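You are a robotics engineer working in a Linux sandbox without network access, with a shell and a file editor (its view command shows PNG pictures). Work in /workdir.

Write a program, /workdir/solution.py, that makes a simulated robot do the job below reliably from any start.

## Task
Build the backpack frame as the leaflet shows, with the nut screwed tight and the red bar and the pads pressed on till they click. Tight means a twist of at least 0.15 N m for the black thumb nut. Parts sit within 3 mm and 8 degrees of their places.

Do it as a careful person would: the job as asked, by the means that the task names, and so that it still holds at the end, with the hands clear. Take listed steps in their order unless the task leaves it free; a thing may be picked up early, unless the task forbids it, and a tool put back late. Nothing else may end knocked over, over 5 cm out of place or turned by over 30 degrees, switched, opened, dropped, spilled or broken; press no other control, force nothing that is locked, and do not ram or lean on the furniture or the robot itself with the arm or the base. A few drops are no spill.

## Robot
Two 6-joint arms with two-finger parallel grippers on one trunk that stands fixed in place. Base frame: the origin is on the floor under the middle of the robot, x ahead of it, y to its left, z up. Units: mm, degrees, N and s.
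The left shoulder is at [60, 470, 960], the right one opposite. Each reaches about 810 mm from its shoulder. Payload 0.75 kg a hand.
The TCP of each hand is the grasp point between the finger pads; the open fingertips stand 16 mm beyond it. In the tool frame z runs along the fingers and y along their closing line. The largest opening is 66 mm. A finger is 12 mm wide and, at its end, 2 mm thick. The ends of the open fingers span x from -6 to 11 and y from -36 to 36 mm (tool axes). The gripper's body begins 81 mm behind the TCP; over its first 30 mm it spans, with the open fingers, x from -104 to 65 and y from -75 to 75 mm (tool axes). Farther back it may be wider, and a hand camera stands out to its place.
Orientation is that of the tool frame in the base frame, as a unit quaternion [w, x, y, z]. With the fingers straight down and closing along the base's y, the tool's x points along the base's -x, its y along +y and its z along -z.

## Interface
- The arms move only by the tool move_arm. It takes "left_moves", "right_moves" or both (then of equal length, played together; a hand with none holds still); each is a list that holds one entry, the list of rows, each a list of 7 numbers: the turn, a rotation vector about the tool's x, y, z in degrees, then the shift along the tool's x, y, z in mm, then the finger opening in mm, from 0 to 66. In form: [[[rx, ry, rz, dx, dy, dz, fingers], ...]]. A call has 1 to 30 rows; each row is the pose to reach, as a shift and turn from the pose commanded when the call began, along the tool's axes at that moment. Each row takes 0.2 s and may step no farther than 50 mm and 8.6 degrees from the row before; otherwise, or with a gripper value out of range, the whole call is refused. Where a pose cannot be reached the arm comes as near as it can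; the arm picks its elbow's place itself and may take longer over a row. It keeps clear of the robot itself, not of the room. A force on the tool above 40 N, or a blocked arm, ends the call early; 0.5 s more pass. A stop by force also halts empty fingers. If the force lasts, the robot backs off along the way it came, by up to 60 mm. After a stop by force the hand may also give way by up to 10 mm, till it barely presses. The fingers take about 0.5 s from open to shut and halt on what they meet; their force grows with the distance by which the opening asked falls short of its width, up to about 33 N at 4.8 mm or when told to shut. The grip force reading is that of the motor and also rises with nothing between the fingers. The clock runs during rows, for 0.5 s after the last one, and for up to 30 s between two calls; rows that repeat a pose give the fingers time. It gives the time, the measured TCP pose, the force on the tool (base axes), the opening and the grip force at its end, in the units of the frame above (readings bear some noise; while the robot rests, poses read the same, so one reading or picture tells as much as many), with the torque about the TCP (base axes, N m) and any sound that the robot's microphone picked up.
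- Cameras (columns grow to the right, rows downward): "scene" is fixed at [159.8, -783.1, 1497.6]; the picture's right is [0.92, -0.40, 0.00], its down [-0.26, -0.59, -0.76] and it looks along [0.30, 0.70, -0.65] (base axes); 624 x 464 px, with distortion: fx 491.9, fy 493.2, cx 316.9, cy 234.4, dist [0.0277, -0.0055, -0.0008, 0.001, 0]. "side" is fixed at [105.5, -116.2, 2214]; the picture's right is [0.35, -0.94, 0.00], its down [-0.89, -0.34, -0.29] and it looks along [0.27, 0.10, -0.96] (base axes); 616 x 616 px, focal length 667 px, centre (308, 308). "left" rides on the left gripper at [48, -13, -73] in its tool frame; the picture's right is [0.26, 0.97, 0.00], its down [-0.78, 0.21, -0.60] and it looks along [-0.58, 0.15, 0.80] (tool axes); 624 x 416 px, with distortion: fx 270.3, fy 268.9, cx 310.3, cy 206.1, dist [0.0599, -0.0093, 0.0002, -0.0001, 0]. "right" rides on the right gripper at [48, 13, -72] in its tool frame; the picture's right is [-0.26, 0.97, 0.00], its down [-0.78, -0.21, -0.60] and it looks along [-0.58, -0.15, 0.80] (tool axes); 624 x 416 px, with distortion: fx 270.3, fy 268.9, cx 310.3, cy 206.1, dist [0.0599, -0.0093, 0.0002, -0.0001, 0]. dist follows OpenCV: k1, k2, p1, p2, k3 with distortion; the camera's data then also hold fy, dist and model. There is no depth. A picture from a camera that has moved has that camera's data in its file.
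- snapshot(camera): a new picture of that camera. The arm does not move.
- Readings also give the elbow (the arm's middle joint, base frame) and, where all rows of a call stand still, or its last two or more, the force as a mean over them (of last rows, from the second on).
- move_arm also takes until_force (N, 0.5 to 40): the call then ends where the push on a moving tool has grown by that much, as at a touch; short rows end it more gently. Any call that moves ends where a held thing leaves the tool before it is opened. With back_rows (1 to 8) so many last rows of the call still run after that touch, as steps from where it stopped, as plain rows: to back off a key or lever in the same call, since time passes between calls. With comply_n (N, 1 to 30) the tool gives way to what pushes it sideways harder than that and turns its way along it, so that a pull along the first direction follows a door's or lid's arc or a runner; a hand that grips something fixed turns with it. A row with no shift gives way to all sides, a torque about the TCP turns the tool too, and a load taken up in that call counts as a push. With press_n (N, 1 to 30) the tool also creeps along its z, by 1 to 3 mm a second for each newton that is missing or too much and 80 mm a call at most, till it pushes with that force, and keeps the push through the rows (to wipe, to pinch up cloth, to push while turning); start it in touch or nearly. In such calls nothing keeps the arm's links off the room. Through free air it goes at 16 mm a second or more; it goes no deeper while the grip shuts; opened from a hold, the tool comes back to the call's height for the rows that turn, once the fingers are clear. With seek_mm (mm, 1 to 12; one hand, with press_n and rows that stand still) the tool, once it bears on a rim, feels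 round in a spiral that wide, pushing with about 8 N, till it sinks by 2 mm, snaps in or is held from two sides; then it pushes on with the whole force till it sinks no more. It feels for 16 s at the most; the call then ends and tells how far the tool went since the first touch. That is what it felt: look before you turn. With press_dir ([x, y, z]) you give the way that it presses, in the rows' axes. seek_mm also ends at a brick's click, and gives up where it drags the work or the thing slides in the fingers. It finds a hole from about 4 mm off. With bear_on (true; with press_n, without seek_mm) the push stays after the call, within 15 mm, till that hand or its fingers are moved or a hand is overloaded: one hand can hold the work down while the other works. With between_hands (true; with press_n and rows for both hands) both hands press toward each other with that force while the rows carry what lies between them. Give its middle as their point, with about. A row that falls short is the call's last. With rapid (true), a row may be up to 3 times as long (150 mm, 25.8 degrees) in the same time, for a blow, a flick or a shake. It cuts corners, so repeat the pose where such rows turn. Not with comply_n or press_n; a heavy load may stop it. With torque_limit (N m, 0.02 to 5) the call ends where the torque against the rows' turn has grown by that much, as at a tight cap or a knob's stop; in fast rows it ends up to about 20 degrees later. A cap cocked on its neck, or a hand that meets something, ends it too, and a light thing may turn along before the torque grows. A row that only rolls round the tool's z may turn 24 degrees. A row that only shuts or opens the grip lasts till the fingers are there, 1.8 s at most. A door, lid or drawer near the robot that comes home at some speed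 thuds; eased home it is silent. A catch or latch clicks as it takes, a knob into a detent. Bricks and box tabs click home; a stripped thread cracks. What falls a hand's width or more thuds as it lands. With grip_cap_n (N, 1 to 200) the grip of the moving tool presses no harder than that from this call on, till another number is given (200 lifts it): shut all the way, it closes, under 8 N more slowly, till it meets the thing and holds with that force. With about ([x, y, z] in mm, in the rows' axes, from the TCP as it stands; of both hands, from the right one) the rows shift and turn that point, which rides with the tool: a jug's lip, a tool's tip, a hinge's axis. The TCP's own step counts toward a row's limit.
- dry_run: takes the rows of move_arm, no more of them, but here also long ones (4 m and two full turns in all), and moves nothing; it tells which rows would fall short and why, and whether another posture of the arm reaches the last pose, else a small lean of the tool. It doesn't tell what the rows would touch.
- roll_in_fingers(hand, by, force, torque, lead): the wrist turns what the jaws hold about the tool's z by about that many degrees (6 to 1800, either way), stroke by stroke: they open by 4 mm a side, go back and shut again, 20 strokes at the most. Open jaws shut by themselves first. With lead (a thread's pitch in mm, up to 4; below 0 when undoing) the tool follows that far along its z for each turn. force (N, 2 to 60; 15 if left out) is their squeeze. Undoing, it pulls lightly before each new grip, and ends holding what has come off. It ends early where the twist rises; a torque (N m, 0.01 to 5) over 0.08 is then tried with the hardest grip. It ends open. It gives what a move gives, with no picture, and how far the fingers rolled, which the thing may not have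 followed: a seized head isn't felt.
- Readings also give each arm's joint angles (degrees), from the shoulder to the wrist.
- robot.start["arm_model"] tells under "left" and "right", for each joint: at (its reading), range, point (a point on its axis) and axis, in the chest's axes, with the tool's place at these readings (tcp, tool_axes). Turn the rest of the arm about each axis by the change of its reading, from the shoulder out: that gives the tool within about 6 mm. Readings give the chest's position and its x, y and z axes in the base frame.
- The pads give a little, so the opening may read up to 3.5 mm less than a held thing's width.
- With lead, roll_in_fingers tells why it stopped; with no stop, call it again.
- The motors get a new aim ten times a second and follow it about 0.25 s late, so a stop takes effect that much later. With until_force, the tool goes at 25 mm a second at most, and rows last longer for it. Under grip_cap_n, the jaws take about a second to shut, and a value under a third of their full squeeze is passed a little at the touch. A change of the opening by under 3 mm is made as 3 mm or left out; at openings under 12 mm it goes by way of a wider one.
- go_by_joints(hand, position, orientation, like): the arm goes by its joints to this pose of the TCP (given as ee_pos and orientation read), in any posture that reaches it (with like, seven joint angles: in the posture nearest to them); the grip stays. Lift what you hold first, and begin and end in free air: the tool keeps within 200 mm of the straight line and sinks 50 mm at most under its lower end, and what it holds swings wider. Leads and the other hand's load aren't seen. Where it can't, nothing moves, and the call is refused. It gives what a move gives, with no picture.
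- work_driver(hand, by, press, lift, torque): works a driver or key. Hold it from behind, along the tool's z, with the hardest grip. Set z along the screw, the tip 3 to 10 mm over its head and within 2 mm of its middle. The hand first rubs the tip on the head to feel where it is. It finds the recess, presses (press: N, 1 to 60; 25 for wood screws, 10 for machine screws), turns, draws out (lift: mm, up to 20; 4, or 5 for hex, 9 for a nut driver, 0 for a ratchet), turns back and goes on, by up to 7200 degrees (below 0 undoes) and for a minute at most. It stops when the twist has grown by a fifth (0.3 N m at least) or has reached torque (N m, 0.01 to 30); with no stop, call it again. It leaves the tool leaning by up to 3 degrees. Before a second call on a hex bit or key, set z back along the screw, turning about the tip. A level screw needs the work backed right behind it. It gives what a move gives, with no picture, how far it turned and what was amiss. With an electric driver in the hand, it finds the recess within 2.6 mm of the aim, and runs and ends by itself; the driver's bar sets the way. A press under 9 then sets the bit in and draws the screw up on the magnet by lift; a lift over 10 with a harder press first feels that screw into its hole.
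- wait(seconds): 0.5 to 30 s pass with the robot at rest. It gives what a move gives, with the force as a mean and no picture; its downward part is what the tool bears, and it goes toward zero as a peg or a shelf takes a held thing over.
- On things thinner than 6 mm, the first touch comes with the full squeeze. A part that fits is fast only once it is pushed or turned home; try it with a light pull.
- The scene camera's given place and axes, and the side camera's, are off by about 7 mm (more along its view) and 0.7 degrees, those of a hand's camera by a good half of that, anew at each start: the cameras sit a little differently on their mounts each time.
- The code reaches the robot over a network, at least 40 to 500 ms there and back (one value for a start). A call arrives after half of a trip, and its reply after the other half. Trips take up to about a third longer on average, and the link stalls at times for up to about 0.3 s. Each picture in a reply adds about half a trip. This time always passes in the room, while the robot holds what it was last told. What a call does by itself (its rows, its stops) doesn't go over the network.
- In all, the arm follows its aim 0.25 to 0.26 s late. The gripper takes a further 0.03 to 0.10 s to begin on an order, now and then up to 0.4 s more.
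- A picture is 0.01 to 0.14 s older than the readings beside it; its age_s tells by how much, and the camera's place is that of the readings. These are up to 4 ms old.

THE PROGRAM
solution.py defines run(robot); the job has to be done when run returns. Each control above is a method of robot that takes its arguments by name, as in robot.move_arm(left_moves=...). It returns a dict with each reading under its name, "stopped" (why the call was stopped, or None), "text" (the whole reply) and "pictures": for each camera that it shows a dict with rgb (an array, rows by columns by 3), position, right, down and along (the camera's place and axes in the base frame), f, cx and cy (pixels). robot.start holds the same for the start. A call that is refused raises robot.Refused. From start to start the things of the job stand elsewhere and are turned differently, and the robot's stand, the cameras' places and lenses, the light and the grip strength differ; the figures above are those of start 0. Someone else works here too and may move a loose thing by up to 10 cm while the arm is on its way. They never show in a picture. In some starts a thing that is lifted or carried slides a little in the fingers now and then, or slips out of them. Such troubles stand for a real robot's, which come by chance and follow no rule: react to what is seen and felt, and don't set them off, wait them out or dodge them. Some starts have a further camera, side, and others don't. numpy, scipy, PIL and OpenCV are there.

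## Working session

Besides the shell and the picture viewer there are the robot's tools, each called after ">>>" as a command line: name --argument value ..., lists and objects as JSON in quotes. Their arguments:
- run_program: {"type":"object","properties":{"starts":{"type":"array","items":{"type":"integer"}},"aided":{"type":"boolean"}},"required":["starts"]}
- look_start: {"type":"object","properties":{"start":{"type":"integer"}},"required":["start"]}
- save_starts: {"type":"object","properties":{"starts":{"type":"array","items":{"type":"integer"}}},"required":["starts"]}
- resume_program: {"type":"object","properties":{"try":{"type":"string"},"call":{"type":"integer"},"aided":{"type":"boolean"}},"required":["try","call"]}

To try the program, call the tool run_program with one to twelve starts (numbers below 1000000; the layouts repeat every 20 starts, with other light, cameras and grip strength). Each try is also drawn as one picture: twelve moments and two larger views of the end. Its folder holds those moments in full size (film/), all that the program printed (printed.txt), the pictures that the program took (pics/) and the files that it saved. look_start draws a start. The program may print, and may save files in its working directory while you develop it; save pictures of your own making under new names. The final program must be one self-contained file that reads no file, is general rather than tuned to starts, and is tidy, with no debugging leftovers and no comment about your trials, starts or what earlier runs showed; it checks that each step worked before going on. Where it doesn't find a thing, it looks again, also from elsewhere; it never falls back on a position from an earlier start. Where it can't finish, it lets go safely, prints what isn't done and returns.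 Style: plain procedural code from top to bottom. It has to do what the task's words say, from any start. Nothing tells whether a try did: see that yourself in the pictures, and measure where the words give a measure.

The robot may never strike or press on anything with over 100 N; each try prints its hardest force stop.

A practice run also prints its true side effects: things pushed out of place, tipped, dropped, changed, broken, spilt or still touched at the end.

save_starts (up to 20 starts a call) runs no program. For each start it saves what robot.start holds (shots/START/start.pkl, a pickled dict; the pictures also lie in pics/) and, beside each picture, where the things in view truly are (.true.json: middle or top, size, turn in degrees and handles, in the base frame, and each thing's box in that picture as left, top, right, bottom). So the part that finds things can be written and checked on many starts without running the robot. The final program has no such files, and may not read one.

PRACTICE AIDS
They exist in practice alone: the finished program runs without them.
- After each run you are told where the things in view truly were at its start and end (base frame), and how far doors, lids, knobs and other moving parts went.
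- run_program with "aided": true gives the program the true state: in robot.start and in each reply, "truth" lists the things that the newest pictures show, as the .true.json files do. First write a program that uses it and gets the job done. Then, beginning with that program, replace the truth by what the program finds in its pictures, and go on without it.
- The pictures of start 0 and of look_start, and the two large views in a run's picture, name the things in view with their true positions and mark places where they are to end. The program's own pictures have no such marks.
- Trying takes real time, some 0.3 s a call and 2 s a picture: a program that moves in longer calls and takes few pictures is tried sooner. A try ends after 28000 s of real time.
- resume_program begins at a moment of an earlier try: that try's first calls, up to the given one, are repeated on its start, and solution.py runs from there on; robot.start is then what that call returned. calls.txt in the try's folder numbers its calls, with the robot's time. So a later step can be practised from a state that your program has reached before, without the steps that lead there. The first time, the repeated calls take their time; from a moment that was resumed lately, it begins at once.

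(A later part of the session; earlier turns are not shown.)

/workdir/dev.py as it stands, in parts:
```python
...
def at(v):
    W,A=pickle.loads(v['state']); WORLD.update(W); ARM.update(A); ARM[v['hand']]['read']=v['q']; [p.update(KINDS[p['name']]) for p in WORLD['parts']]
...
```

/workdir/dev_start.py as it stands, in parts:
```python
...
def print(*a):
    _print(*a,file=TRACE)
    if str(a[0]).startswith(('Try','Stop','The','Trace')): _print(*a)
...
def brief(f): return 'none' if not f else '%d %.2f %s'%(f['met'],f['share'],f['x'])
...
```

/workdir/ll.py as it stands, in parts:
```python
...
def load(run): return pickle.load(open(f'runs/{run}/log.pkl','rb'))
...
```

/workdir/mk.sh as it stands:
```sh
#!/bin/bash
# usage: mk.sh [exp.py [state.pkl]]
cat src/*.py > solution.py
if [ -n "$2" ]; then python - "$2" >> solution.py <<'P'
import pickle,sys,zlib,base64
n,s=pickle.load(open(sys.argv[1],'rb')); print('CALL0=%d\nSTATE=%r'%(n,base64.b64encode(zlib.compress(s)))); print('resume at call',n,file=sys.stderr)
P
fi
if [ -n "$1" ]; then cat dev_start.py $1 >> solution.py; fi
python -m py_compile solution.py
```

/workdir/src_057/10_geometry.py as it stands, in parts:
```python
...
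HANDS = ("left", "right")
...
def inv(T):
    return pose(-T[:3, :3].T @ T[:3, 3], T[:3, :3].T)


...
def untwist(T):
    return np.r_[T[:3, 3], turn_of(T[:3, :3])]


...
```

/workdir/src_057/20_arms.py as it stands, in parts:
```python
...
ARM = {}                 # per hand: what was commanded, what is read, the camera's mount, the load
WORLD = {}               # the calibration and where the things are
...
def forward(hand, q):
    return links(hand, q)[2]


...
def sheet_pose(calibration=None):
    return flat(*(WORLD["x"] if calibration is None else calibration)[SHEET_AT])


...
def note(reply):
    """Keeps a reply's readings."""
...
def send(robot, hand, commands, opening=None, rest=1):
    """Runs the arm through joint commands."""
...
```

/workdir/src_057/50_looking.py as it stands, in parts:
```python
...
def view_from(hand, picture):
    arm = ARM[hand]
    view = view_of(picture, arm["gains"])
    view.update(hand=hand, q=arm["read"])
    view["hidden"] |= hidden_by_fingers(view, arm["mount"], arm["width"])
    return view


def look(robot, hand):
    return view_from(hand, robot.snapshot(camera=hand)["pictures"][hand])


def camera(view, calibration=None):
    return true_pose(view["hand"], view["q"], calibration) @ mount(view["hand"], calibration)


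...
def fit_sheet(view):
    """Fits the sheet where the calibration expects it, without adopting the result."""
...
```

```bash
cd /workdir && cat > t19.py <<'E'
exec(open('dev.py').read())
from scipy.optimize import least_squares
out=[]
runs=[r.split('/')[1] for r in sorted(glob.glob('runs/*/log.pkl')) if r[5:8] in('042','045','048','050','051','053','054','057')]
for run in runs[int(sys.argv[1])::2]:
    L=pickle.load(open(f'runs/{run}/log.pkl','rb'))
    V=[]
    for n,name,k,rep,st in L[:14]:
        W,A=pickle.loads(st)
        if W['parts']: break
        WORLD.update(W); ARM.update(A); v=view_from(k['camera'],rep['pictures'][k['camera']]); v['n']=n; v['state']=st; V.append(v)
    for hand in HANDS:
        vs=[v for v in V if v['hand']==hand][:5]
        if len(vs)<5: continue
        at(vs[0]); x0=WORLD['x'].copy(); P0=WORLD['P'].copy()
        if not x0[50]: continue
        at(vs[-1]); obs=[]
        for v in vs:
            WORLD['x']=x0.copy(); WORLD['P']=P0.copy()
            f=fit_sheet(v)
            if f and f['share']>.8: obs.append((v,f['T']))
        if len(obs)<4: print(run,hand,'few',len(obs)); continue
        Li=np.linalg.cholesky(np.linalg.inv(P0+1e-10*np.eye(52))).T
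        def res(x):
            return np.concatenate([Li@(x-x0)]+[untwist(inv(camera(v,x))@sheet_pose(x)@inv(T))/np.array([.3,.3,.3,.1,.1,.1]) for v,T in obs])
        s=least_squares(res,x0)
        mm=[untwist(inv(forward(hand,v['q'])@ARM[hand]['told mount'])@v['told']) for v,T in obs]
        print(run,hand,'chi2 %.0f'%(2*s.cost),'q2',np.array([v['q'][2] for v,T in obs]).round(),'res',np.array([np.linalg.norm(untwist(inv(inv(camera(v,s.x))@sheet_pose(s.x))@T)[:3]) for v,T in obs]),'moving',np.array([np.linalg.norm(m[:3]) for m in mm]),flush=True)
E
export OMP_NUM_THREADS=1; (python t19.py 0 > t19a.txt 2>&1 &); timeout 560 python t19.py 1 > t19b.txt 2>&1; sleep 5; sort t19a.txt t19b.txt
```

```text
042_start78 left chi2 15 q2 [ 49.00  70.00  63.00  83.00  65.00] res [ 0.27  0.55  0.16  0.09  0.21] moving [ 0.39  1.28  1.34  0.43  1.25]
042_start79 left chi2 7 q2 [ 35.00  55.00  49.00  71.00  52.00] res [ 0.27  0.40  0.22  0.14  0.11] moving [ 0.28  1.02  1.50  0.56  0.84]
042_start79 right chi2 13 q2 [ 42.00  30.00  20.00  22.00  24.00] res [ 0.42  0.25  0.18  0.26  0.33] moving [ 0.57  0.54  0.54  0.67  0.18]
042_start80 left chi2 22 q2 [ 29.00  41.00  35.00  61.00  39.00] res [ 0.24  0.86  0.29  0.26  0.30] moving [ 0.50  1.83  2.13  0.57  0.83]
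042_start80 right chi2 7 q2 [ 42.00  32.00  22.00  42.00  26.00] res [ 0.55  0.07  0.12  0.19  0.12] moving [ 0.22  0.68  1.04  0.45  0.22]
042_start81 left chi2 20 q2 [ 31.00  43.00  35.00  62.00  39.00] res [ 0.27  0.42  0.36  0.50  0.19] moving [ 0.61  0.88  2.14  0.64  1.51]
042_start81 right chi2 25 q2 [ 38.00  29.00  37.00  39.00  21.00] res [ 0.72  0.53  0.29  0.49  0.14] moving [ 0.99  0.48  1.15  0.45  0.86]
042_start82 left chi2 8 q2 [ 38.00  53.00  51.00  72.00  54.00] res [ 0.30  0.19  0.06  0.09  0.23] moving [ 0.18  0.97  1.35  0.32  0.81]
042_start82 right chi2 9 q2 [ 35.00  30.00  31.00  57.00  34.00] res [ 0.11  0.17  0.26  0.32  0.32] moving [ 0.18  0.22  0.54  0.30  0.61]
042_start83 left chi2 13 q2 [ 37.00  37.00  30.00  58.00  34.00] res [ 0.28  0.64  0.21  0.13  0.23] moving [ 0.59  1.63  2.00  0.74  1.42]
042_start83 right chi2 10 q2 [ 38.00  32.00  23.00  42.00  26.00] res [ 0.56  0.24  0.04  0.22  0.37] moving [ 0.17  0.65  0.65  0.33  0.60]
042_start84 left chi2 13 q2 [ 41.00  36.00  28.00  45.00  33.00] res [ 0.31  0.48  0.16  0.18  0.24] moving [ 0.25  1.06  1.97  0.98  1.09]
042_start84 right chi2 15 q2 [ 34.00  36.00  29.00  58.00  34.00] res [ 0.58  0.52  0.19  0.30  0.19] moving [ 0.33  0.57  1.01  0.56  0.59]
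042_start85 left chi2 13 q2 [ 36.00  42.00  29.00  59.00  33.00] res [ 0.24  0.61  0.30  0.28  0.29] moving [ 0.54  0.97  2.19  0.60  1.48]
042_start85 right chi2 14 q2 [ 39.00  28.00  29.00  31.00  33.00] res [ 1.45  0.54  0.51  0.28  0.23] moving [ 0.36  0.59  1.03  0.56  0.54]
045_start86 left chi2 12 q2 [ 38.00  56.00  49.00  71.00  52.00] res [ 0.14  0.30  0.10  0.17  0.28] moving [ 0.27  1.19  2.22  0.81  1.87]
045_start87 left chi2 15 q2 [ 38.00  35.00  35.00  60.00  40.00] res [ 0.25  0.34  0.08  0.30  0.22] moving [ 0.30  1.08  1.94  0.83  1.01]
045_start87 right chi2 14 q2 [ 37.00  53.00  51.00  71.00  54.00] res [ 0.64  0.27  0.10  0.16  0.15] moving [ 1.04  0.10  0.46  0.12  0.55]
045_start88 left chi2 27 q2 [ 20.00  35.00  38.00  22.00] res [ 0.16  0.36  0.42  0.21] moving [ 0.47  1.32  2.18  0.69]
045_start88 right chi2 16 q2 [ 40.00  29.00  33.00  35.00  36.00] res [ 0.58  0.30  0.29  0.25  0.17] moving [ 0.29  0.47  0.91  0.49  0.93]
045_start89 left chi2 21 q2 [ 40.00  53.00  51.00  71.00  54.00] res [ 0.25  0.63  0.25  0.39  0.22] moving [ 0.37  1.16  1.68  0.66  1.00]
045_start90 left chi2 6 q2 [ 38.00  53.00  51.00  71.00  54.00] res [ 0.14  0.29  0.11  0.11  0.18] moving [ 0.38  1.64  2.09  0.19  1.23]
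045_start90 right chi2 10 q2 [ 35.00  30.00  31.00  57.00  35.00] res [ 0.43  0.55  0.12  0.17  0.26] moving [ 0.49  0.93  1.22  0.65  0.83]
045_start91 left chi2 11 q2 [ 54.00  70.00  67.00  84.00  69.00] res [ 0.42  0.21  0.17  0.13  0.10] moving [ 1.01  1.03  2.04  0.92  0.60]
045_start91 right chi2 24 q2 [ 38.00  25.00  23.00  41.00  27.00] res [ 0.32  0.24  0.22  0.23  0.30] moving [ 0.33  0.65  0.71  0.31  0.48]
045_start92 left chi2 9 q2 [ 39.00  54.00  53.00  73.00  56.00] res [ 0.44  0.31  0.15  0.15  0.10] moving [ 0.58  1.58  2.34  0.44  0.93]
045_start92 right chi2 9 q2 [ 36.00  30.00  34.00  58.00  37.00] res [ 0.36  0.43  0.14  0.16  0.11] moving [ 0.55  0.72  0.68  0.69  0.79]
045_start93 left chi2 19 q2 [ 17.00  37.00  29.00  46.00  33.00] res [ 0.29  0.55  0.15  0.07  0.23] moving [ 0.40  0.92  1.84  0.54  1.01]
048_start160 left chi2 11 q2 [ 33.00  41.00  33.00  61.00  39.00] res [ 0.14  0.32  0.17  0.24  0.18] moving [ 0.27  1.29  1.92  0.54  0.84]
048_start160 right chi2 15 q2 [ 39.00  31.00  22.00  42.00  28.00] res [ 0.32  0.28  0.32  0.31  0.18] moving [ 0.28  0.55  1.07  0.60  0.61]
048_start161 left chi2 25 q2 [ 30.00  42.00  36.00  61.00  40.00] res [ 0.25  0.76  0.35  0.41  0.14] moving [ 0.09  1.62  1.93  0.71  1.56]
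048_start161 right chi2 18 q2 [ 39.00  28.00  37.00  38.00  21.00] res [ 0.78  0.63  0.25  0.29  0.22] moving [ 0.18  0.68  1.06  0.56  0.66]
048_start94 left chi2 15 q2 [ 40.00  19.00  28.00  46.00  32.00] res [ 0.27  0.26  0.21  0.15  0.20] moving [ 0.65  0.77  1.66  1.03  0.84]
048_start94 right chi2 8 q2 [ 38.00  31.00  34.00  37.00  36.00] res [ 0.40  0.36  0.18  0.17  0.22] moving [ 0.33  0.51  0.53  0.36  0.44]
048_start95 left chi2 17 q2 [ 52.00  69.00  62.00  81.00  64.00] res [ 0.29  0.15  0.50  0.35  0.30] moving [ 0.41  1.09  2.40  0.54  1.20]
048_start95 right chi2 19 q2 [ 34.00  18.00  30.00  28.00  32.00] res [ 0.31  0.75  0.19  0.21  0.23] moving [ 0.98  0.79  0.94  0.63  0.79]
048_start96 left chi2 16 q2 [ 42.00  57.00  55.00  74.00  58.00] res [ 0.40  0.61  0.21  0.40  0.19] moving [ 0.32  1.05  1.38  0.59  0.96]
048_start96 right chi2 10 q2 [ 38.00  32.00  34.00  59.00  38.00] res [ 0.69  0.47  0.16  0.23  0.25] moving [ 0.56  0.49  0.55  0.34  0.71]
048_start97 left chi2 9 q2 [ 35.00  41.00  34.00  61.00  38.00] res [ 0.43  0.32  0.18  0.11  0.10] moving [ 0.47  1.07  1.63  0.66  0.79]
048_start97 right chi2 16 q2 [ 40.00  28.00  36.00  39.00  21.00] res [ 0.51  0.21  0.12  0.32  0.22] moving [ 0.35  0.78  0.73  0.27  0.37]
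048_start98 left chi2 20 q2 [ 49.00  70.00  63.00  83.00  66.00] res [ 0.28  0.33  0.15  0.15  0.10] moving [ 0.15  0.68  1.03  0.35  1.09]
048_start99 left chi2 9 q2 [ 36.00  55.00  49.00  71.00  51.00] res [ 0.24  0.36  0.10  0.22  0.22] moving [ 0.30  1.39  1.87  0.74  1.51]
048_start99 right chi2 14 q2 [ 40.00  30.00  20.00  21.00  26.00] res [ 0.16  0.22  0.26  0.21  0.26] moving [ 0.57  0.15  0.40  0.60  1.27]
050_start162 left chi2 16 q2 [ 37.00  53.00  51.00  71.00  54.00] res [ 0.62  0.52  0.22  0.36  0.20] moving [ 0.37  1.71  1.95  0.58  1.03]
050_start162 right chi2 7 q2 [ 36.00  28.00  32.00  57.00  35.00] res [ 0.14  0.41  0.17  0.12  0.21] moving [ 0.32  0.10  1.51  0.61  0.65]
050_start163 left chi2 13 q2 [ 37.00  38.00  30.00  58.00  34.00] res [ 0.36  0.42  0.13  0.19  0.25] moving [ 0.30  1.06  1.46  0.23  0.70]
050_start163 right chi2 30 q2 [ 41.00  33.00  23.00  42.00  27.00] res [ 1.76  0.51  0.21  0.43  0.20] moving [ 0.99  0.58  0.81  0.22  0.70]
050_start164 left chi2 8 q2 [ 41.00  36.00  27.00  46.00  33.00] res [ 0.30  0.25  0.04  0.14  0.07] moving [ 0.35  1.39  2.01  0.63  0.77]
050_start164 right chi2 5 q2 [ 34.00  36.00  30.00  58.00  34.00] res [ 0.19  0.21  0.11  0.33  0.16] moving [ 0.38  0.91  1.04  0.67  0.62]
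050_start165 left chi2 7 q2 [ 37.00  43.00  28.00  59.00  34.00] res [ 0.17  0.07  0.09  0.19  0.23] moving [ 0.27  1.14  1.96  0.78  1.65]
050_start165 right chi2 5 q2 [ 40.00  28.00  29.00  32.00  32.00] res [ 0.36  0.22  0.23  0.32  0.37] moving [ 0.33  0.42  0.54  0.56  0.53]
050_start166 left chi2 14 q2 [ 39.00  56.00  49.00  71.00  52.00] res [ 0.11  0.45  0.12  0.26  0.22] moving [ 0.34  0.50  0.92  0.33  0.71]
050_start167 left chi2 28 q2 [ 36.00  35.00  36.00  60.00  39.00] res [ 0.16  0.35  0.30  0.20  0.10] moving [ 0.48  1.19  1.93  0.96  1.23]
050_start167 right chi2 13 q2 [ 38.00  53.00  51.00  71.00  54.00] res [ 0.95  0.22  0.23  0.11  0.23] moving [ 0.45  0.65  0.94  0.21  0.62]
050_start168 left chi2 164 q2 [ 17.00  35.00  20.00  54.00  23.00] res [ 4.23  2.18  0.44  0.93  0.60] moving [ 0.99  0.90  1.32  0.45  0.69]
050_start168 right chi2 14 q2 [ 40.00  31.00  34.00  35.00  36.00] res [ 0.55  1.01  0.18  0.11  0.08] moving [ 0.33  0.42  0.37  0.36  0.38]
050_start169 left chi2 24 q2 [ 41.00  53.00  51.00  71.00  54.00] res [ 0.20  0.48  0.31  0.66  0.25] moving [ 0.13  1.23  2.20  0.61  1.53]
050_start169 right chi2 22 q2 [ 35.00  31.00  32.00  58.00  36.00] res [ 0.68  0.37  0.17  0.30  0.26] moving [ 0.89  0.63  1.03  0.37  0.46]
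051_start170 left chi2 13 q2 [ 37.00  53.00  51.00  72.00  54.00] res [ 0.27  0.42  0.34  0.35  0.15] moving [ 0.18  1.30  1.77  0.94  0.78]
051_start170 right chi2 21 q2 [ 35.00  30.00  31.00  57.00  35.00] res [ 0.23  0.66  0.20  0.57  0.51] moving [ 0.34  1.00  1.17  1.17  0.32]
051_start171 left chi2 8 q2 [ 53.00  70.00  67.00  84.00  69.00] res [ 0.26  0.39  0.31  0.19  0.15] moving [ 0.17  1.03  1.48  0.39  0.84]
051_start171 right chi2 6 q2 [ 37.00  21.00  22.00  40.00  26.00] res [ 0.22  0.16  0.10  0.18  0.12] moving [ 0.13  0.28  0.53  0.50  0.60]
051_start172 left chi2 13 q2 [ 40.00  54.00  52.00  73.00  56.00] res [ 0.06  0.18  0.15  0.22  0.21] moving [ 0.44  1.26  2.02  0.57  1.14]
051_start172 right chi2 6 q2 [ 36.00  31.00  34.00  59.00  37.00] res [ 0.43  0.04  0.15  0.21  0.26] moving [ 0.37  0.54  0.64  0.41  0.84]
051_start173 left chi2 19 q2 [ 40.00  38.00  28.00  46.00  33.00] res [ 0.34  0.43  0.15  0.26  0.24] moving [ 0.33  1.25  1.83  0.45  1.20]
051_start174 left chi2 13 q2 [ 41.00  17.00  29.00  47.00  32.00] res [ 0.13  0.45  0.22  0.34  0.24] moving [ 0.14  1.20  1.64  0.80  1.12]
051_start174 right chi2 13 q2 [ 39.00  32.00  33.00  36.00  37.00] res [ 0.30  0.12  0.20  0.20  0.34] moving [ 0.63  0.13  0.40  0.55  0.62]
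051_start175 left chi2 21 q2 [ 51.00  69.00  61.00  81.00  64.00] res [ 0.47  0.57  0.34  0.09  0.15] moving [ 0.64  0.95  1.60  1.02  1.24]
051_start175 right chi2 7 q2 [ 40.00  20.00  30.00  29.00  32.00] res [ 0.37  0.34  0.08  0.05  0.14] moving [ 0.35  0.58  0.89  0.22  0.60]
051_start176 left chi2 18 q2 [ 43.00  57.00  55.00  75.00  59.00] res [ 0.41  0.37  0.33  0.27  0.23] moving [ 0.20  1.19  1.70  0.75  0.92]
051_start176 right chi2 11 q2 [ 36.00  32.00  35.00  60.00  38.00] res [ 0.48  0.40  0.25  0.15  0.22] moving [ 0.46  0.48  0.71  0.36  0.52]
051_start177 left chi2 11 q2 [ 36.00  41.00  34.00  61.00  39.00] res [ 0.31  0.19  0.20  0.15  0.17] moving [ 0.44  0.68  1.57  0.60  1.18]
051_start177 right chi2 13 q2 [ 35.00  27.00  36.00  38.00  21.00] res [ 0.43  0.09  0.09  0.26  0.34] moving [ 0.35  0.71  0.68  0.35  1.12]
053_start178 left chi2 14 q2 [ 49.00  70.00  63.00  83.00  66.00] res [ 0.37  0.32  0.10  0.06  0.15] moving [ 0.35  1.44  1.53  0.46  1.57]
053_start179 left chi2 13 q2 [ 27.00  55.00  49.00  71.00  52.00] res [ 0.30  0.51  0.29  0.16  0.21] moving [ 0.20  1.27  2.08  0.64  1.34]
053_start179 right chi2 19 q2 [ 23.00  31.00  19.00  22.00  24.00] res [ 0.36  0.53  0.21  0.29  0.36] moving [ 0.38  0.98  1.10  0.54  0.63]
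053_start180 left chi2 14 q2 [ 29.00  41.00  35.00  61.00  39.00] res [ 0.20  0.33  0.13  0.21  0.21] moving [ 0.10  0.80  1.54  0.53  1.13]
053_start180 right chi2 11 q2 [ 41.00  31.00  22.00  42.00  27.00] res [ 0.20  0.16  0.13  0.08  0.04] moving [ 0.61  0.41  0.46  0.50  0.72]
053_start181 left chi2 19 q2 [ 31.00  42.00  37.00  61.00  39.00] res [ 0.25  0.52  0.19  0.49  0.04] moving [ 0.40  1.31  1.99  1.03  1.36]
053_start181 right chi2 18 q2 [ 38.00  28.00  36.00  39.00  21.00] res [ 0.28  0.55  0.22  0.18  0.14] moving [ 0.41  0.88  1.09  0.74  0.58]
053_start190 left chi2 14 q2 [ 38.00  53.00  52.00  72.00  55.00] res [ 0.58  0.34  0.09  0.27  0.39] moving [ 0.52  0.95  1.56  0.62  1.30]
053_start190 right chi2 5 q2 [ 35.00  29.00  32.00  57.00  35.00] res [ 0.33  0.21  0.19  0.15  0.10] moving [ 0.19  0.56  0.48  0.64  0.35]
053_start191 left chi2 13 q2 [ 55.00  70.00  67.00  84.00  69.00] res [ 0.30  0.36  0.29  0.02  0.16] moving [ 0.27  1.58  2.16  0.61  1.01]
053_start191 right chi2 8 q2 [ 36.00  24.00  22.00  41.00  27.00] res [ 0.26  0.37  0.27  0.20  0.18] moving [ 0.33  0.54  0.57  0.46  0.29]
053_start192 left chi2 8 q2 [ 40.00  55.00  53.00  73.00  56.00] res [ 0.22  0.31  0.11  0.07  0.35] moving [ 0.25  0.94  1.87  0.89  0.83]
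053_start192 right chi2 6 q2 [ 37.00  33.00  34.00  58.00  38.00] res [ 0.36  0.23  0.08  0.18  0.25] moving [ 0.21  0.97  0.78  0.32  0.17]
053_start193 left chi2 25 q2 [ 40.00  38.00  29.00  47.00  34.00] res [ 0.70  0.48  0.17  0.24  0.42] moving [ 0.64  1.61  2.42  0.58  1.00]
053_start193 right chi2 44 q2 [ 39.00  36.00  31.00  59.00  35.00] res [ 0.70  0.48  0.20  0.47  0.27] moving [ 0.78  0.54  0.70  0.42  0.47]
054_start184 left chi2 15 q2 [ 41.00  36.00  28.00  45.00  32.00] res [ 0.41  0.64  0.27  0.25  0.11] moving [ 0.39  2.16  2.33  0.67  1.09]
054_start184 right chi2 10 q2 [ 34.00  36.00  29.00  58.00  34.00] res [ 0.44  0.27  0.19  0.23  0.21] moving [ 0.20  0.73  0.72  0.50  0.25]
054_start187 left chi2 18 q2 [ 38.00  35.00  35.00  60.00  39.00] res [ 0.19  0.63  0.08  0.33  0.30] moving [ 0.41  1.20  1.77  1.26  1.09]
054_start187 right chi2 21 q2 [ 38.00  52.00  51.00  72.00  54.00] res [ 1.26  0.59  0.34  0.12  0.33] moving [ 0.75  0.81  0.77  1.00  1.09]
054_start194 left chi2 13 q2 [ 40.00  19.00  28.00  47.00  32.00] res [ 0.31  0.16  0.10  0.20  0.11] moving [ 0.62  1.51  2.79  1.16  0.98]
054_start195 left chi2 11 q2 [ 52.00  69.00  62.00  81.00  64.00] res [ 0.19  0.20  0.36  0.46  0.22] moving [ 0.69  0.95  1.45  0.67  1.66]
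054_start195 right chi2 10 q2 [ 39.00  17.00  29.00  29.00  32.00] res [ 0.59  0.39  0.18  0.24  0.29] moving [ 0.24  0.87  1.30  0.99  0.50]
057_start204 left chi2 13 q2 [ 17.00  35.00  27.00  46.00  32.00] res [ 0.70  0.19  0.15  0.24  0.30] moving [ 1.45  1.02  1.92  0.53  1.22]
057_start204 right chi2 8 q2 [ 35.00  36.00  30.00  58.00  35.00] res [ 0.23  0.22  0.14  0.21  0.21] moving [ 0.49  0.25  0.21  0.35  0.28]
057_start205 left chi2 6 q2 [ 35.00  42.00  28.00  59.00  33.00] res [ 0.27  0.22  0.17  0.15  0.18] moving [ 0.39  1.46  2.44  1.00  1.18]
057_start205 right chi2 6 q2 [ 41.00  27.00  29.00  31.00  32.00] res [ 0.59  0.14  0.24  0.18  0.06] moving [ 0.30  0.52  0.95  0.83  0.47]
057_start207 left chi2 18 q2 [ 37.00  35.00  34.00  60.00  39.00] res [ 0.20  0.56  0.13  0.16  0.16] moving [ 0.37  1.26  1.64  0.98  1.01]
057_start207 right chi2 6 q2 [ 38.00  53.00  52.00  71.00  54.00] res [ 0.23  0.30  0.12  0.11  0.19] moving [ 0.38  0.84  0.97  0.26  0.65]
057_start208 left chi2 3410 q2 [ 14.00  38.00  21.00  56.00  27.00] res [ 21.91   6.84   3.83   4.86   4.96] moving [ 2.30  1.46  2.01  0.27  0.96]
057_start208 right chi2 9 q2 [ 43.00  31.00  35.00  35.00  36.00] res [ 0.39  0.36  0.13  0.28  0.29] moving [ 0.56  0.45  1.22  0.35  0.78]
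057_start214 left chi2 14 q2 [ 42.00  19.00  28.00  47.00  33.00] res [ 0.36  0.36  0.24  0.18  0.09] moving [ 0.47  1.29  2.17  0.50  1.62]
057_start214 right chi2 15 q2 [ 39.00  30.00  35.00  37.00  36.00] res [ 0.41  0.24  0.20  0.41  0.42] moving [ 0.10  0.30  0.71  0.40  0.59]
057_start215 left chi2 7 q2 [ 53.00  69.00  61.00  81.00  64.00] res [ 0.24  0.08  0.03  0.08  0.23] moving [ 0.80  0.82  1.42  0.64  1.30]
057_start215 right chi2 18 q2 [ 27.00  17.00  29.00  29.00  31.00] res [ 0.17  0.51  0.35  0.43  0.34] moving [ 0.63  0.62  0.53  0.62  0.37]
057_start216 left chi2 21 q2 [ 41.00  56.00  55.00  74.00  58.00] res [ 0.26  0.17  0.35  0.20  0.36] moving [ 0.50  1.35  1.85  0.57  1.23]
057_start216 right chi2 12 q2 [ 39.00  33.00  35.00  59.00  38.00] res [ 0.75  0.40  0.21  0.13  0.31] moving [ 0.40  0.72  0.80  0.58  0.53]
057_start217 left chi2 15 q2 [ 34.00  41.00  35.00  61.00  38.00] res [ 0.21  0.32  0.18  0.12  0.39] moving [ 0.36  0.83  1.65  0.56  1.35]
057_start217 right chi2 16 q2 [ 39.00  28.00  36.00  39.00  20.00] res [ 0.32  0.32  0.21  0.40  0.23] moving [ 0.27  0.08  0.46  0.30  0.33]
```

```bash
cd /workdir && cat mkstate.py; python mkstate.py 057_start208 16; cat > exp.py <<'E'
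def main(R):
    s=R.start
    print({k:s[k] for k in s if k.startswith('left') or k=='t'})
    x0,P0=WORLD['x'].copy(),WORLD['P'].copy()
    def peek(tag):
        v=look(R,'left'); f=fit_sheet(v)
        print(tag,'read',np.round(ARM['left']['read'],2).tolist(),brief(f),'told-read',untwist(inv(forward('left',v['q'])@ARM['left']['told mount'])@v['told']))
    peek('first')
    for k in range(3):
        r=R.wait(seconds=0.5+k); note(r); print(r['t'],r['left_joint angles'],r['left_force'],r['left_elbow']); peek('waited')
    q=ARM['left']['command'].copy()
    for d in (1,2,4,8,0):
        send(R,'left',[q+d*np.array([0,-.5,1,0,-.5,0])]*2); peek('bend %d'%d)
E
./mk.sh exp.py st.pkl
```

```text
"""mkstate.py run call: a full state for resuming just after the snapshot with that number"""
import pickle,sys,glob
run,n=sys.argv[1],int(sys.argv[2])
best=max((pickle.load(open(f,'rb')) for f in glob.glob(f'runs/{run}/state_job*.pkl')),key=lambda s:(s[0]<=n,s[0]))
W,A=pickle.loads(best[1])
st=[e[4] for e in pickle.load(open(f'runs/{run}/log.pkl','rb')) if e[0]==n][0]
W2,A=pickle.loads(st); W.update(W2)
pickle.dump((n,pickle.dumps((W,A))),open('st.pkl','wb'))Traceback (most recent call last):
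  File "/workdir/mkstate.py", line 4, in <module>
    best=max((pickle.load(open(f,'rb')) for f in glob.glob(f'runs/{run}/state_job*.pkl')),key=lambda s:(s[0]<=n,s[0]))
ValueError: max() iterable argument is empty
resume at call 455
```

>>> resume_program --try "057_start208" --call 15

```text
start 208: the program ran to its end; ended at 44 s after 17 calls; force stops 0; side effects: none; picture: runs/058_start208/film.png
truly, at the start (base frame, mm): frame stay middle [557.0, -279.0, 761.0], turned 78.0 degrees; frame stay middle [545.0, -338.0, 761.0], turned 78.0 degrees; teal hip plate middle [630.0, 400.0, 758.0], turned -90.0 degrees; red top bar middle [635.0, 315.0, 756.0], turned -90.0 degrees; black thumb nut middle [518.0, 293.0, 754.0], turned 90.0 degrees; shoulder pad middle [498.0, 403.0, 757.0], turned -90.0 degrees; shoulder pad middle [411.0, 471.0, 753.0], turned 101.0 degrees; lumbar pad middle [427.0, 272.0, 759.0], turned 96.0 degrees; pad board middle [570.0, 355.0, 748.0], turned -90.0 degrees; backpack frame sheet middle [570.0, 80.0, 755.0], turned -90.0 degrees; stay board middle [551.0, -310.0, 750.0], turned -102.0 degrees
truly, at the end (base frame, mm): frame stay middle [557.0, -279.0, 761.0], turned 78.0 degrees; frame stay middle [545.0, -338.0, 761.0], turned 78.0 degrees; teal hip plate middle [630.0, 400.0, 758.0], turned -90.0 degrees; red top bar middle [635.0, 315.0, 756.0], turned -90.0 degrees; black thumb nut middle [518.0, 293.0, 754.0], turned 90.0 degrees; shoulder pad middle [498.0, 403.0, 757.0], turned -90.0 degrees; shoulder pad middle [411.0, 471.0, 753.0], turned 101.0 degrees; lumbar pad middle [427.0, 272.0, 759.0], turned 96.0 degrees; backpack frame sheet middle [570.0, 80.0, 755.0], turned -90.0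 degrees; stay board middle [551.0, -310.0, 750.0], turned -102.0 degrees; leaflet middle [790.0, 22.0, 873.0], turned -91.0 degrees; pad board middle [570.0, 355.0, 748.0], turned -90.0 degrees; teal cord lock barrel middle [710.0, -645.0, 764.0], turned -90.0 degrees
```

```bash
cd /workdir && cat runs/058_start208/trace.txt | head; cat > mkstate.py <<'E'
"""mkstate.py run call: a full state for resuming just after the snapshot with that number"""
import pickle,sys,glob
run,n=sys.argv[1],int(sys.argv[2])
best=max((pickle.load(open(f,'rb')) for f in glob.glob(f'runs/{run}/state_job*.pkl')),key=lambda s:(s[0]<=n,s[0]),default=None)
W=pickle.loads(best[1])[0] if best else dict(heard='')
st=[e[4] for e in pickle.load(open(f'runs/{run}/log.pkl','rb')) if e[0]==n][0]
W2,A=pickle.loads(st); W.update(W2)
pickle.dump((n,pickle.dumps((W,A))),open('st.pkl','wb'))
E
python mkstate.py 057_start208 16; ./mk.sh exp.py st.pkl
```

```text
{'t': 29.0, 'left_ee_pos': [504.4, 120.0, 952.3], 'left_orientation': [-0.007, -0.072, 0.997, 0.006], 'left_force': [5.4, -4.7, 0.5], 'left_wrist_torque': [0.12, 0.06, 0.03], 'left_gripper_width': 66.0, 'left_gripper_force': 0.0, 'left_joint angles': [38.2, 52.8, 0.0, 26.0, 0.0, 102.2, 46.4], 'left_elbow': [276.1, 299.8, 1094.0], "left joints allow a turn about the tool's z of": [220.0, -120.0]}
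first read [-38.21, 64.08, 14.66, -0.03, 102.32, -46.48] 3 0.02 [-0.1  0.2 -0.0  0.0  0.0 -0.0] told-read [ 0.0  2.3 -0.9 -0.1 -0.5 -0.5]
30.4 [38.2, 52.8, 0.0, 25.7, 0.2, 102.0, 46.6] [9.2, -7.2, 2.7] [276.1, 299.8, 1094.0]
waited read [-38.25, 63.91, 14.76, -0.14, 101.83, -46.54] 4 0.04 [-0.0 -0.1  0.0 -0.0  0.0  0.0] told-read [ 1.0  1.0  0.6  0.1 -0.0 -0.2]
32.8 [38.2, 52.8, 0.0, 25.8, 0.2, 102.0, 46.6] [7.5, -6.3, 1.7] [276.1, 299.8, 1094.0]
waited read [-38.25, 63.79, 15.0, -0.14, 101.7, -46.54] 4 0.04 [-0.0  0.0  0.0  0.0  0.0 -0.0] told-read [ 0.9  1.1  0.7  0.2 -0.0 -0.1]
36.1 [38.2, 52.8, 0.0, 25.8, 0.2, 102.0, 46.6] [5.2, -3.8, 1.7] [276.1, 299.8, 1094.0]
waited read [-38.22, 63.99, 14.64, -0.22, 101.95, -46.64] 4 0.04 [-0.0 -0.0  0.0 -0.0  0.0 -0.0] told-read [ 1.1  1.0  0.6  0.1 -0.1 -0.1]
bend 1 read [-38.28, 62.66, 18.58, -0.19, 99.98, -46.91] 4 0.04 [-0.1  0.2  0.0  0.0  0.0 -0.0] told-read [ 0.9  0.9  0.9  0.1 -0.0 -0.0]
bend 2 read [-38.56, 61.45, 21.05, -0.19, 98.88, -47.08] 5 0.04 [-0.1 -0.1  0.0 -0.0  0.0  0.0] told-read [ 1.0  0.9  0.9  0.1 -0.1 -0.1]resume at call 16
```

>>> resume_program --try "057_start208" --call 15

```text
start 208: the program ran to its end; ended at 44 s after 17 calls; force stops 0; side effects: none; picture: runs/059_start208/film.png
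truly, at the start (base frame, mm): frame stay middle [557.0, -279.0, 761.0], turned 78.0 degrees; frame stay middle [545.0, -338.0, 761.0], turned 78.0 degrees; teal hip plate middle [630.0, 400.0, 758.0], turned -90.0 degrees; red top bar middle [635.0, 315.0, 756.0], turned -90.0 degrees; black thumb nut middle [518.0, 293.0, 754.0], turned 90.0 degrees; shoulder pad middle [498.0, 403.0, 757.0], turned -90.0 degrees; shoulder pad middle [411.0, 471.0, 753.0], turned 101.0 degrees; lumbar pad middle [427.0, 272.0, 759.0], turned 96.0 degrees; pad board middle [570.0, 355.0, 748.0], turned -90.0 degrees; backpack frame sheet middle [570.0, 80.0, 755.0], turned -90.0 degrees; stay board middle [551.0, -310.0, 750.0], turned -102.0 degrees
truly, at the end (base frame, mm): frame stay middle [557.0, -279.0, 761.0], turned 78.0 degrees; frame stay middle [545.0, -338.0, 761.0], turned 78.0 degrees; teal hip plate middle [630.0, 400.0, 758.0], turned -90.0 degrees; red top bar middle [635.0, 315.0, 756.0], turned -90.0 degrees; black thumb nut middle [518.0, 293.0, 754.0], turned 90.0 degrees; shoulder pad middle [498.0, 403.0, 757.0], turned -90.0 degrees; shoulder pad middle [411.0, 471.0, 753.0], turned 101.0 degrees; lumbar pad middle [427.0, 272.0, 759.0], turned 96.0 degrees; backpack frame sheet middle [570.0, 80.0, 755.0], turned -90.0 degrees; stay board middle [551.0, -310.0, 750.0], turned -102.0 degrees; leaflet middle [790.0, 22.0, 873.0], turned -91.0 degrees; pad board middle [570.0, 355.0, 748.0], turned -90.0 degrees; teal cord lock barrel middle [710.0, -645.0, 764.0], turned -90.0 degrees
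```

```bash
cd /workdir && cat runs/059_start208/trace.txt
```

```text
{'t': 29.0, 'left_ee_pos': [504.4, 120.0, 952.3], 'left_orientation': [-0.007, -0.072, 0.997, 0.006], 'left_force': [5.4, -4.7, 0.5], 'left_wrist_torque': [0.12, 0.06, 0.03], 'left_gripper_width': 66.0, 'left_gripper_force': 0.0, 'left_joint angles': [38.2, 52.8, 0.0, 26.0, 0.0, 102.2, 46.4], 'left_elbow': [276.1, 299.8, 1094.0], "left joints allow a turn about the tool's z of": [220.0, -120.0]}
first read [-38.21, 64.08, 14.66, -0.03, 102.32, -46.48] 240 0.99 [-26.9  -2.0 -24.4  -2.3   7.1  -7.8] told-read [-1.0  1.6 -2.1 -0.2 -0.4 -0.3]
30.4 [38.2, 52.8, 0.0, 25.7, 0.2, 102.0, 46.6] [9.2, -7.2, 2.7] [276.1, 299.8, 1094.0]
waited read [-38.25, 63.91, 14.76, -0.14, 101.83, -46.54] 241 0.98 [-7.1 15.6 -2.8  0.6  4.7 -7.9] told-read [-0.0  0.3 -0.6  0.1  0.1 -0.0]
32.8 [38.2, 52.8, 0.0, 25.8, 0.2, 102.0, 46.6] [7.5, -6.3, 1.7] [276.1, 299.8, 1094.0]
waited read [-38.26, 63.84, 14.91, -0.14, 101.74, -46.55] 241 0.98 [-6.9 15.7 -2.8  0.7  4.7 -7.9] told-read [-0.1  0.4 -0.5  0.1  0.1 -0.0]
36.1 [38.2, 52.8, 0.0, 25.8, 0.2, 102.0, 46.6] [5.2, -3.9, 1.7] [276.1, 299.8, 1094.0]
waited read [-38.22, 63.99, 14.64, -0.22, 101.95, -46.64] 242 0.99 [-6.9 15.5 -2.9  0.6  4.6 -7.8] told-read [ 0.1  0.3 -0.6 -0.0  0.0  0.1]
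bend 1 read [-38.2, 63.56, 15.74, -0.21, 101.44, -46.62] 241 0.99 [-7.2 15.0 -2.9  0.5  4.6 -7.9] told-read [-0.2  0.1 -0.3 -0.0  0.1  0.0]
bend 2 read [-38.26, 63.23, 16.95, -0.12, 100.96, -46.88] 242 0.98 [-7.3 14.7 -3.0  0.5  4.7 -7.8] told-read [ 0.2  0.2 -0.4  0.1 -0.1  0.1]
bend 4 read [-38.22, 61.84, 20.4, -0.19, 99.14, -46.85] 245 0.99 [-6.9 13.9 -3.4  0.6  4.6 -7.9] told-read [-0.1  0.0 -0.6  0.0  0.0  0.1]
bend 8 read [-38.22, 59.44, 25.07, -0.27, 96.8, -46.85] 242 0.98 [-6.2 13.0 -3.7  0.6  4.5 -8.0] told-read [ 0.1  0.0 -0.4 -0.0  0.1  0.1]
bend 0 read [-38.19, 61.66, 17.06, -0.28, 100.56, -46.74] 240 0.99 [-8.8 15.4 -2.9  0.6  4.7 -7.8] told-read [-0.1  0.0 -0.7 -0.0  0.1  0.0]
```

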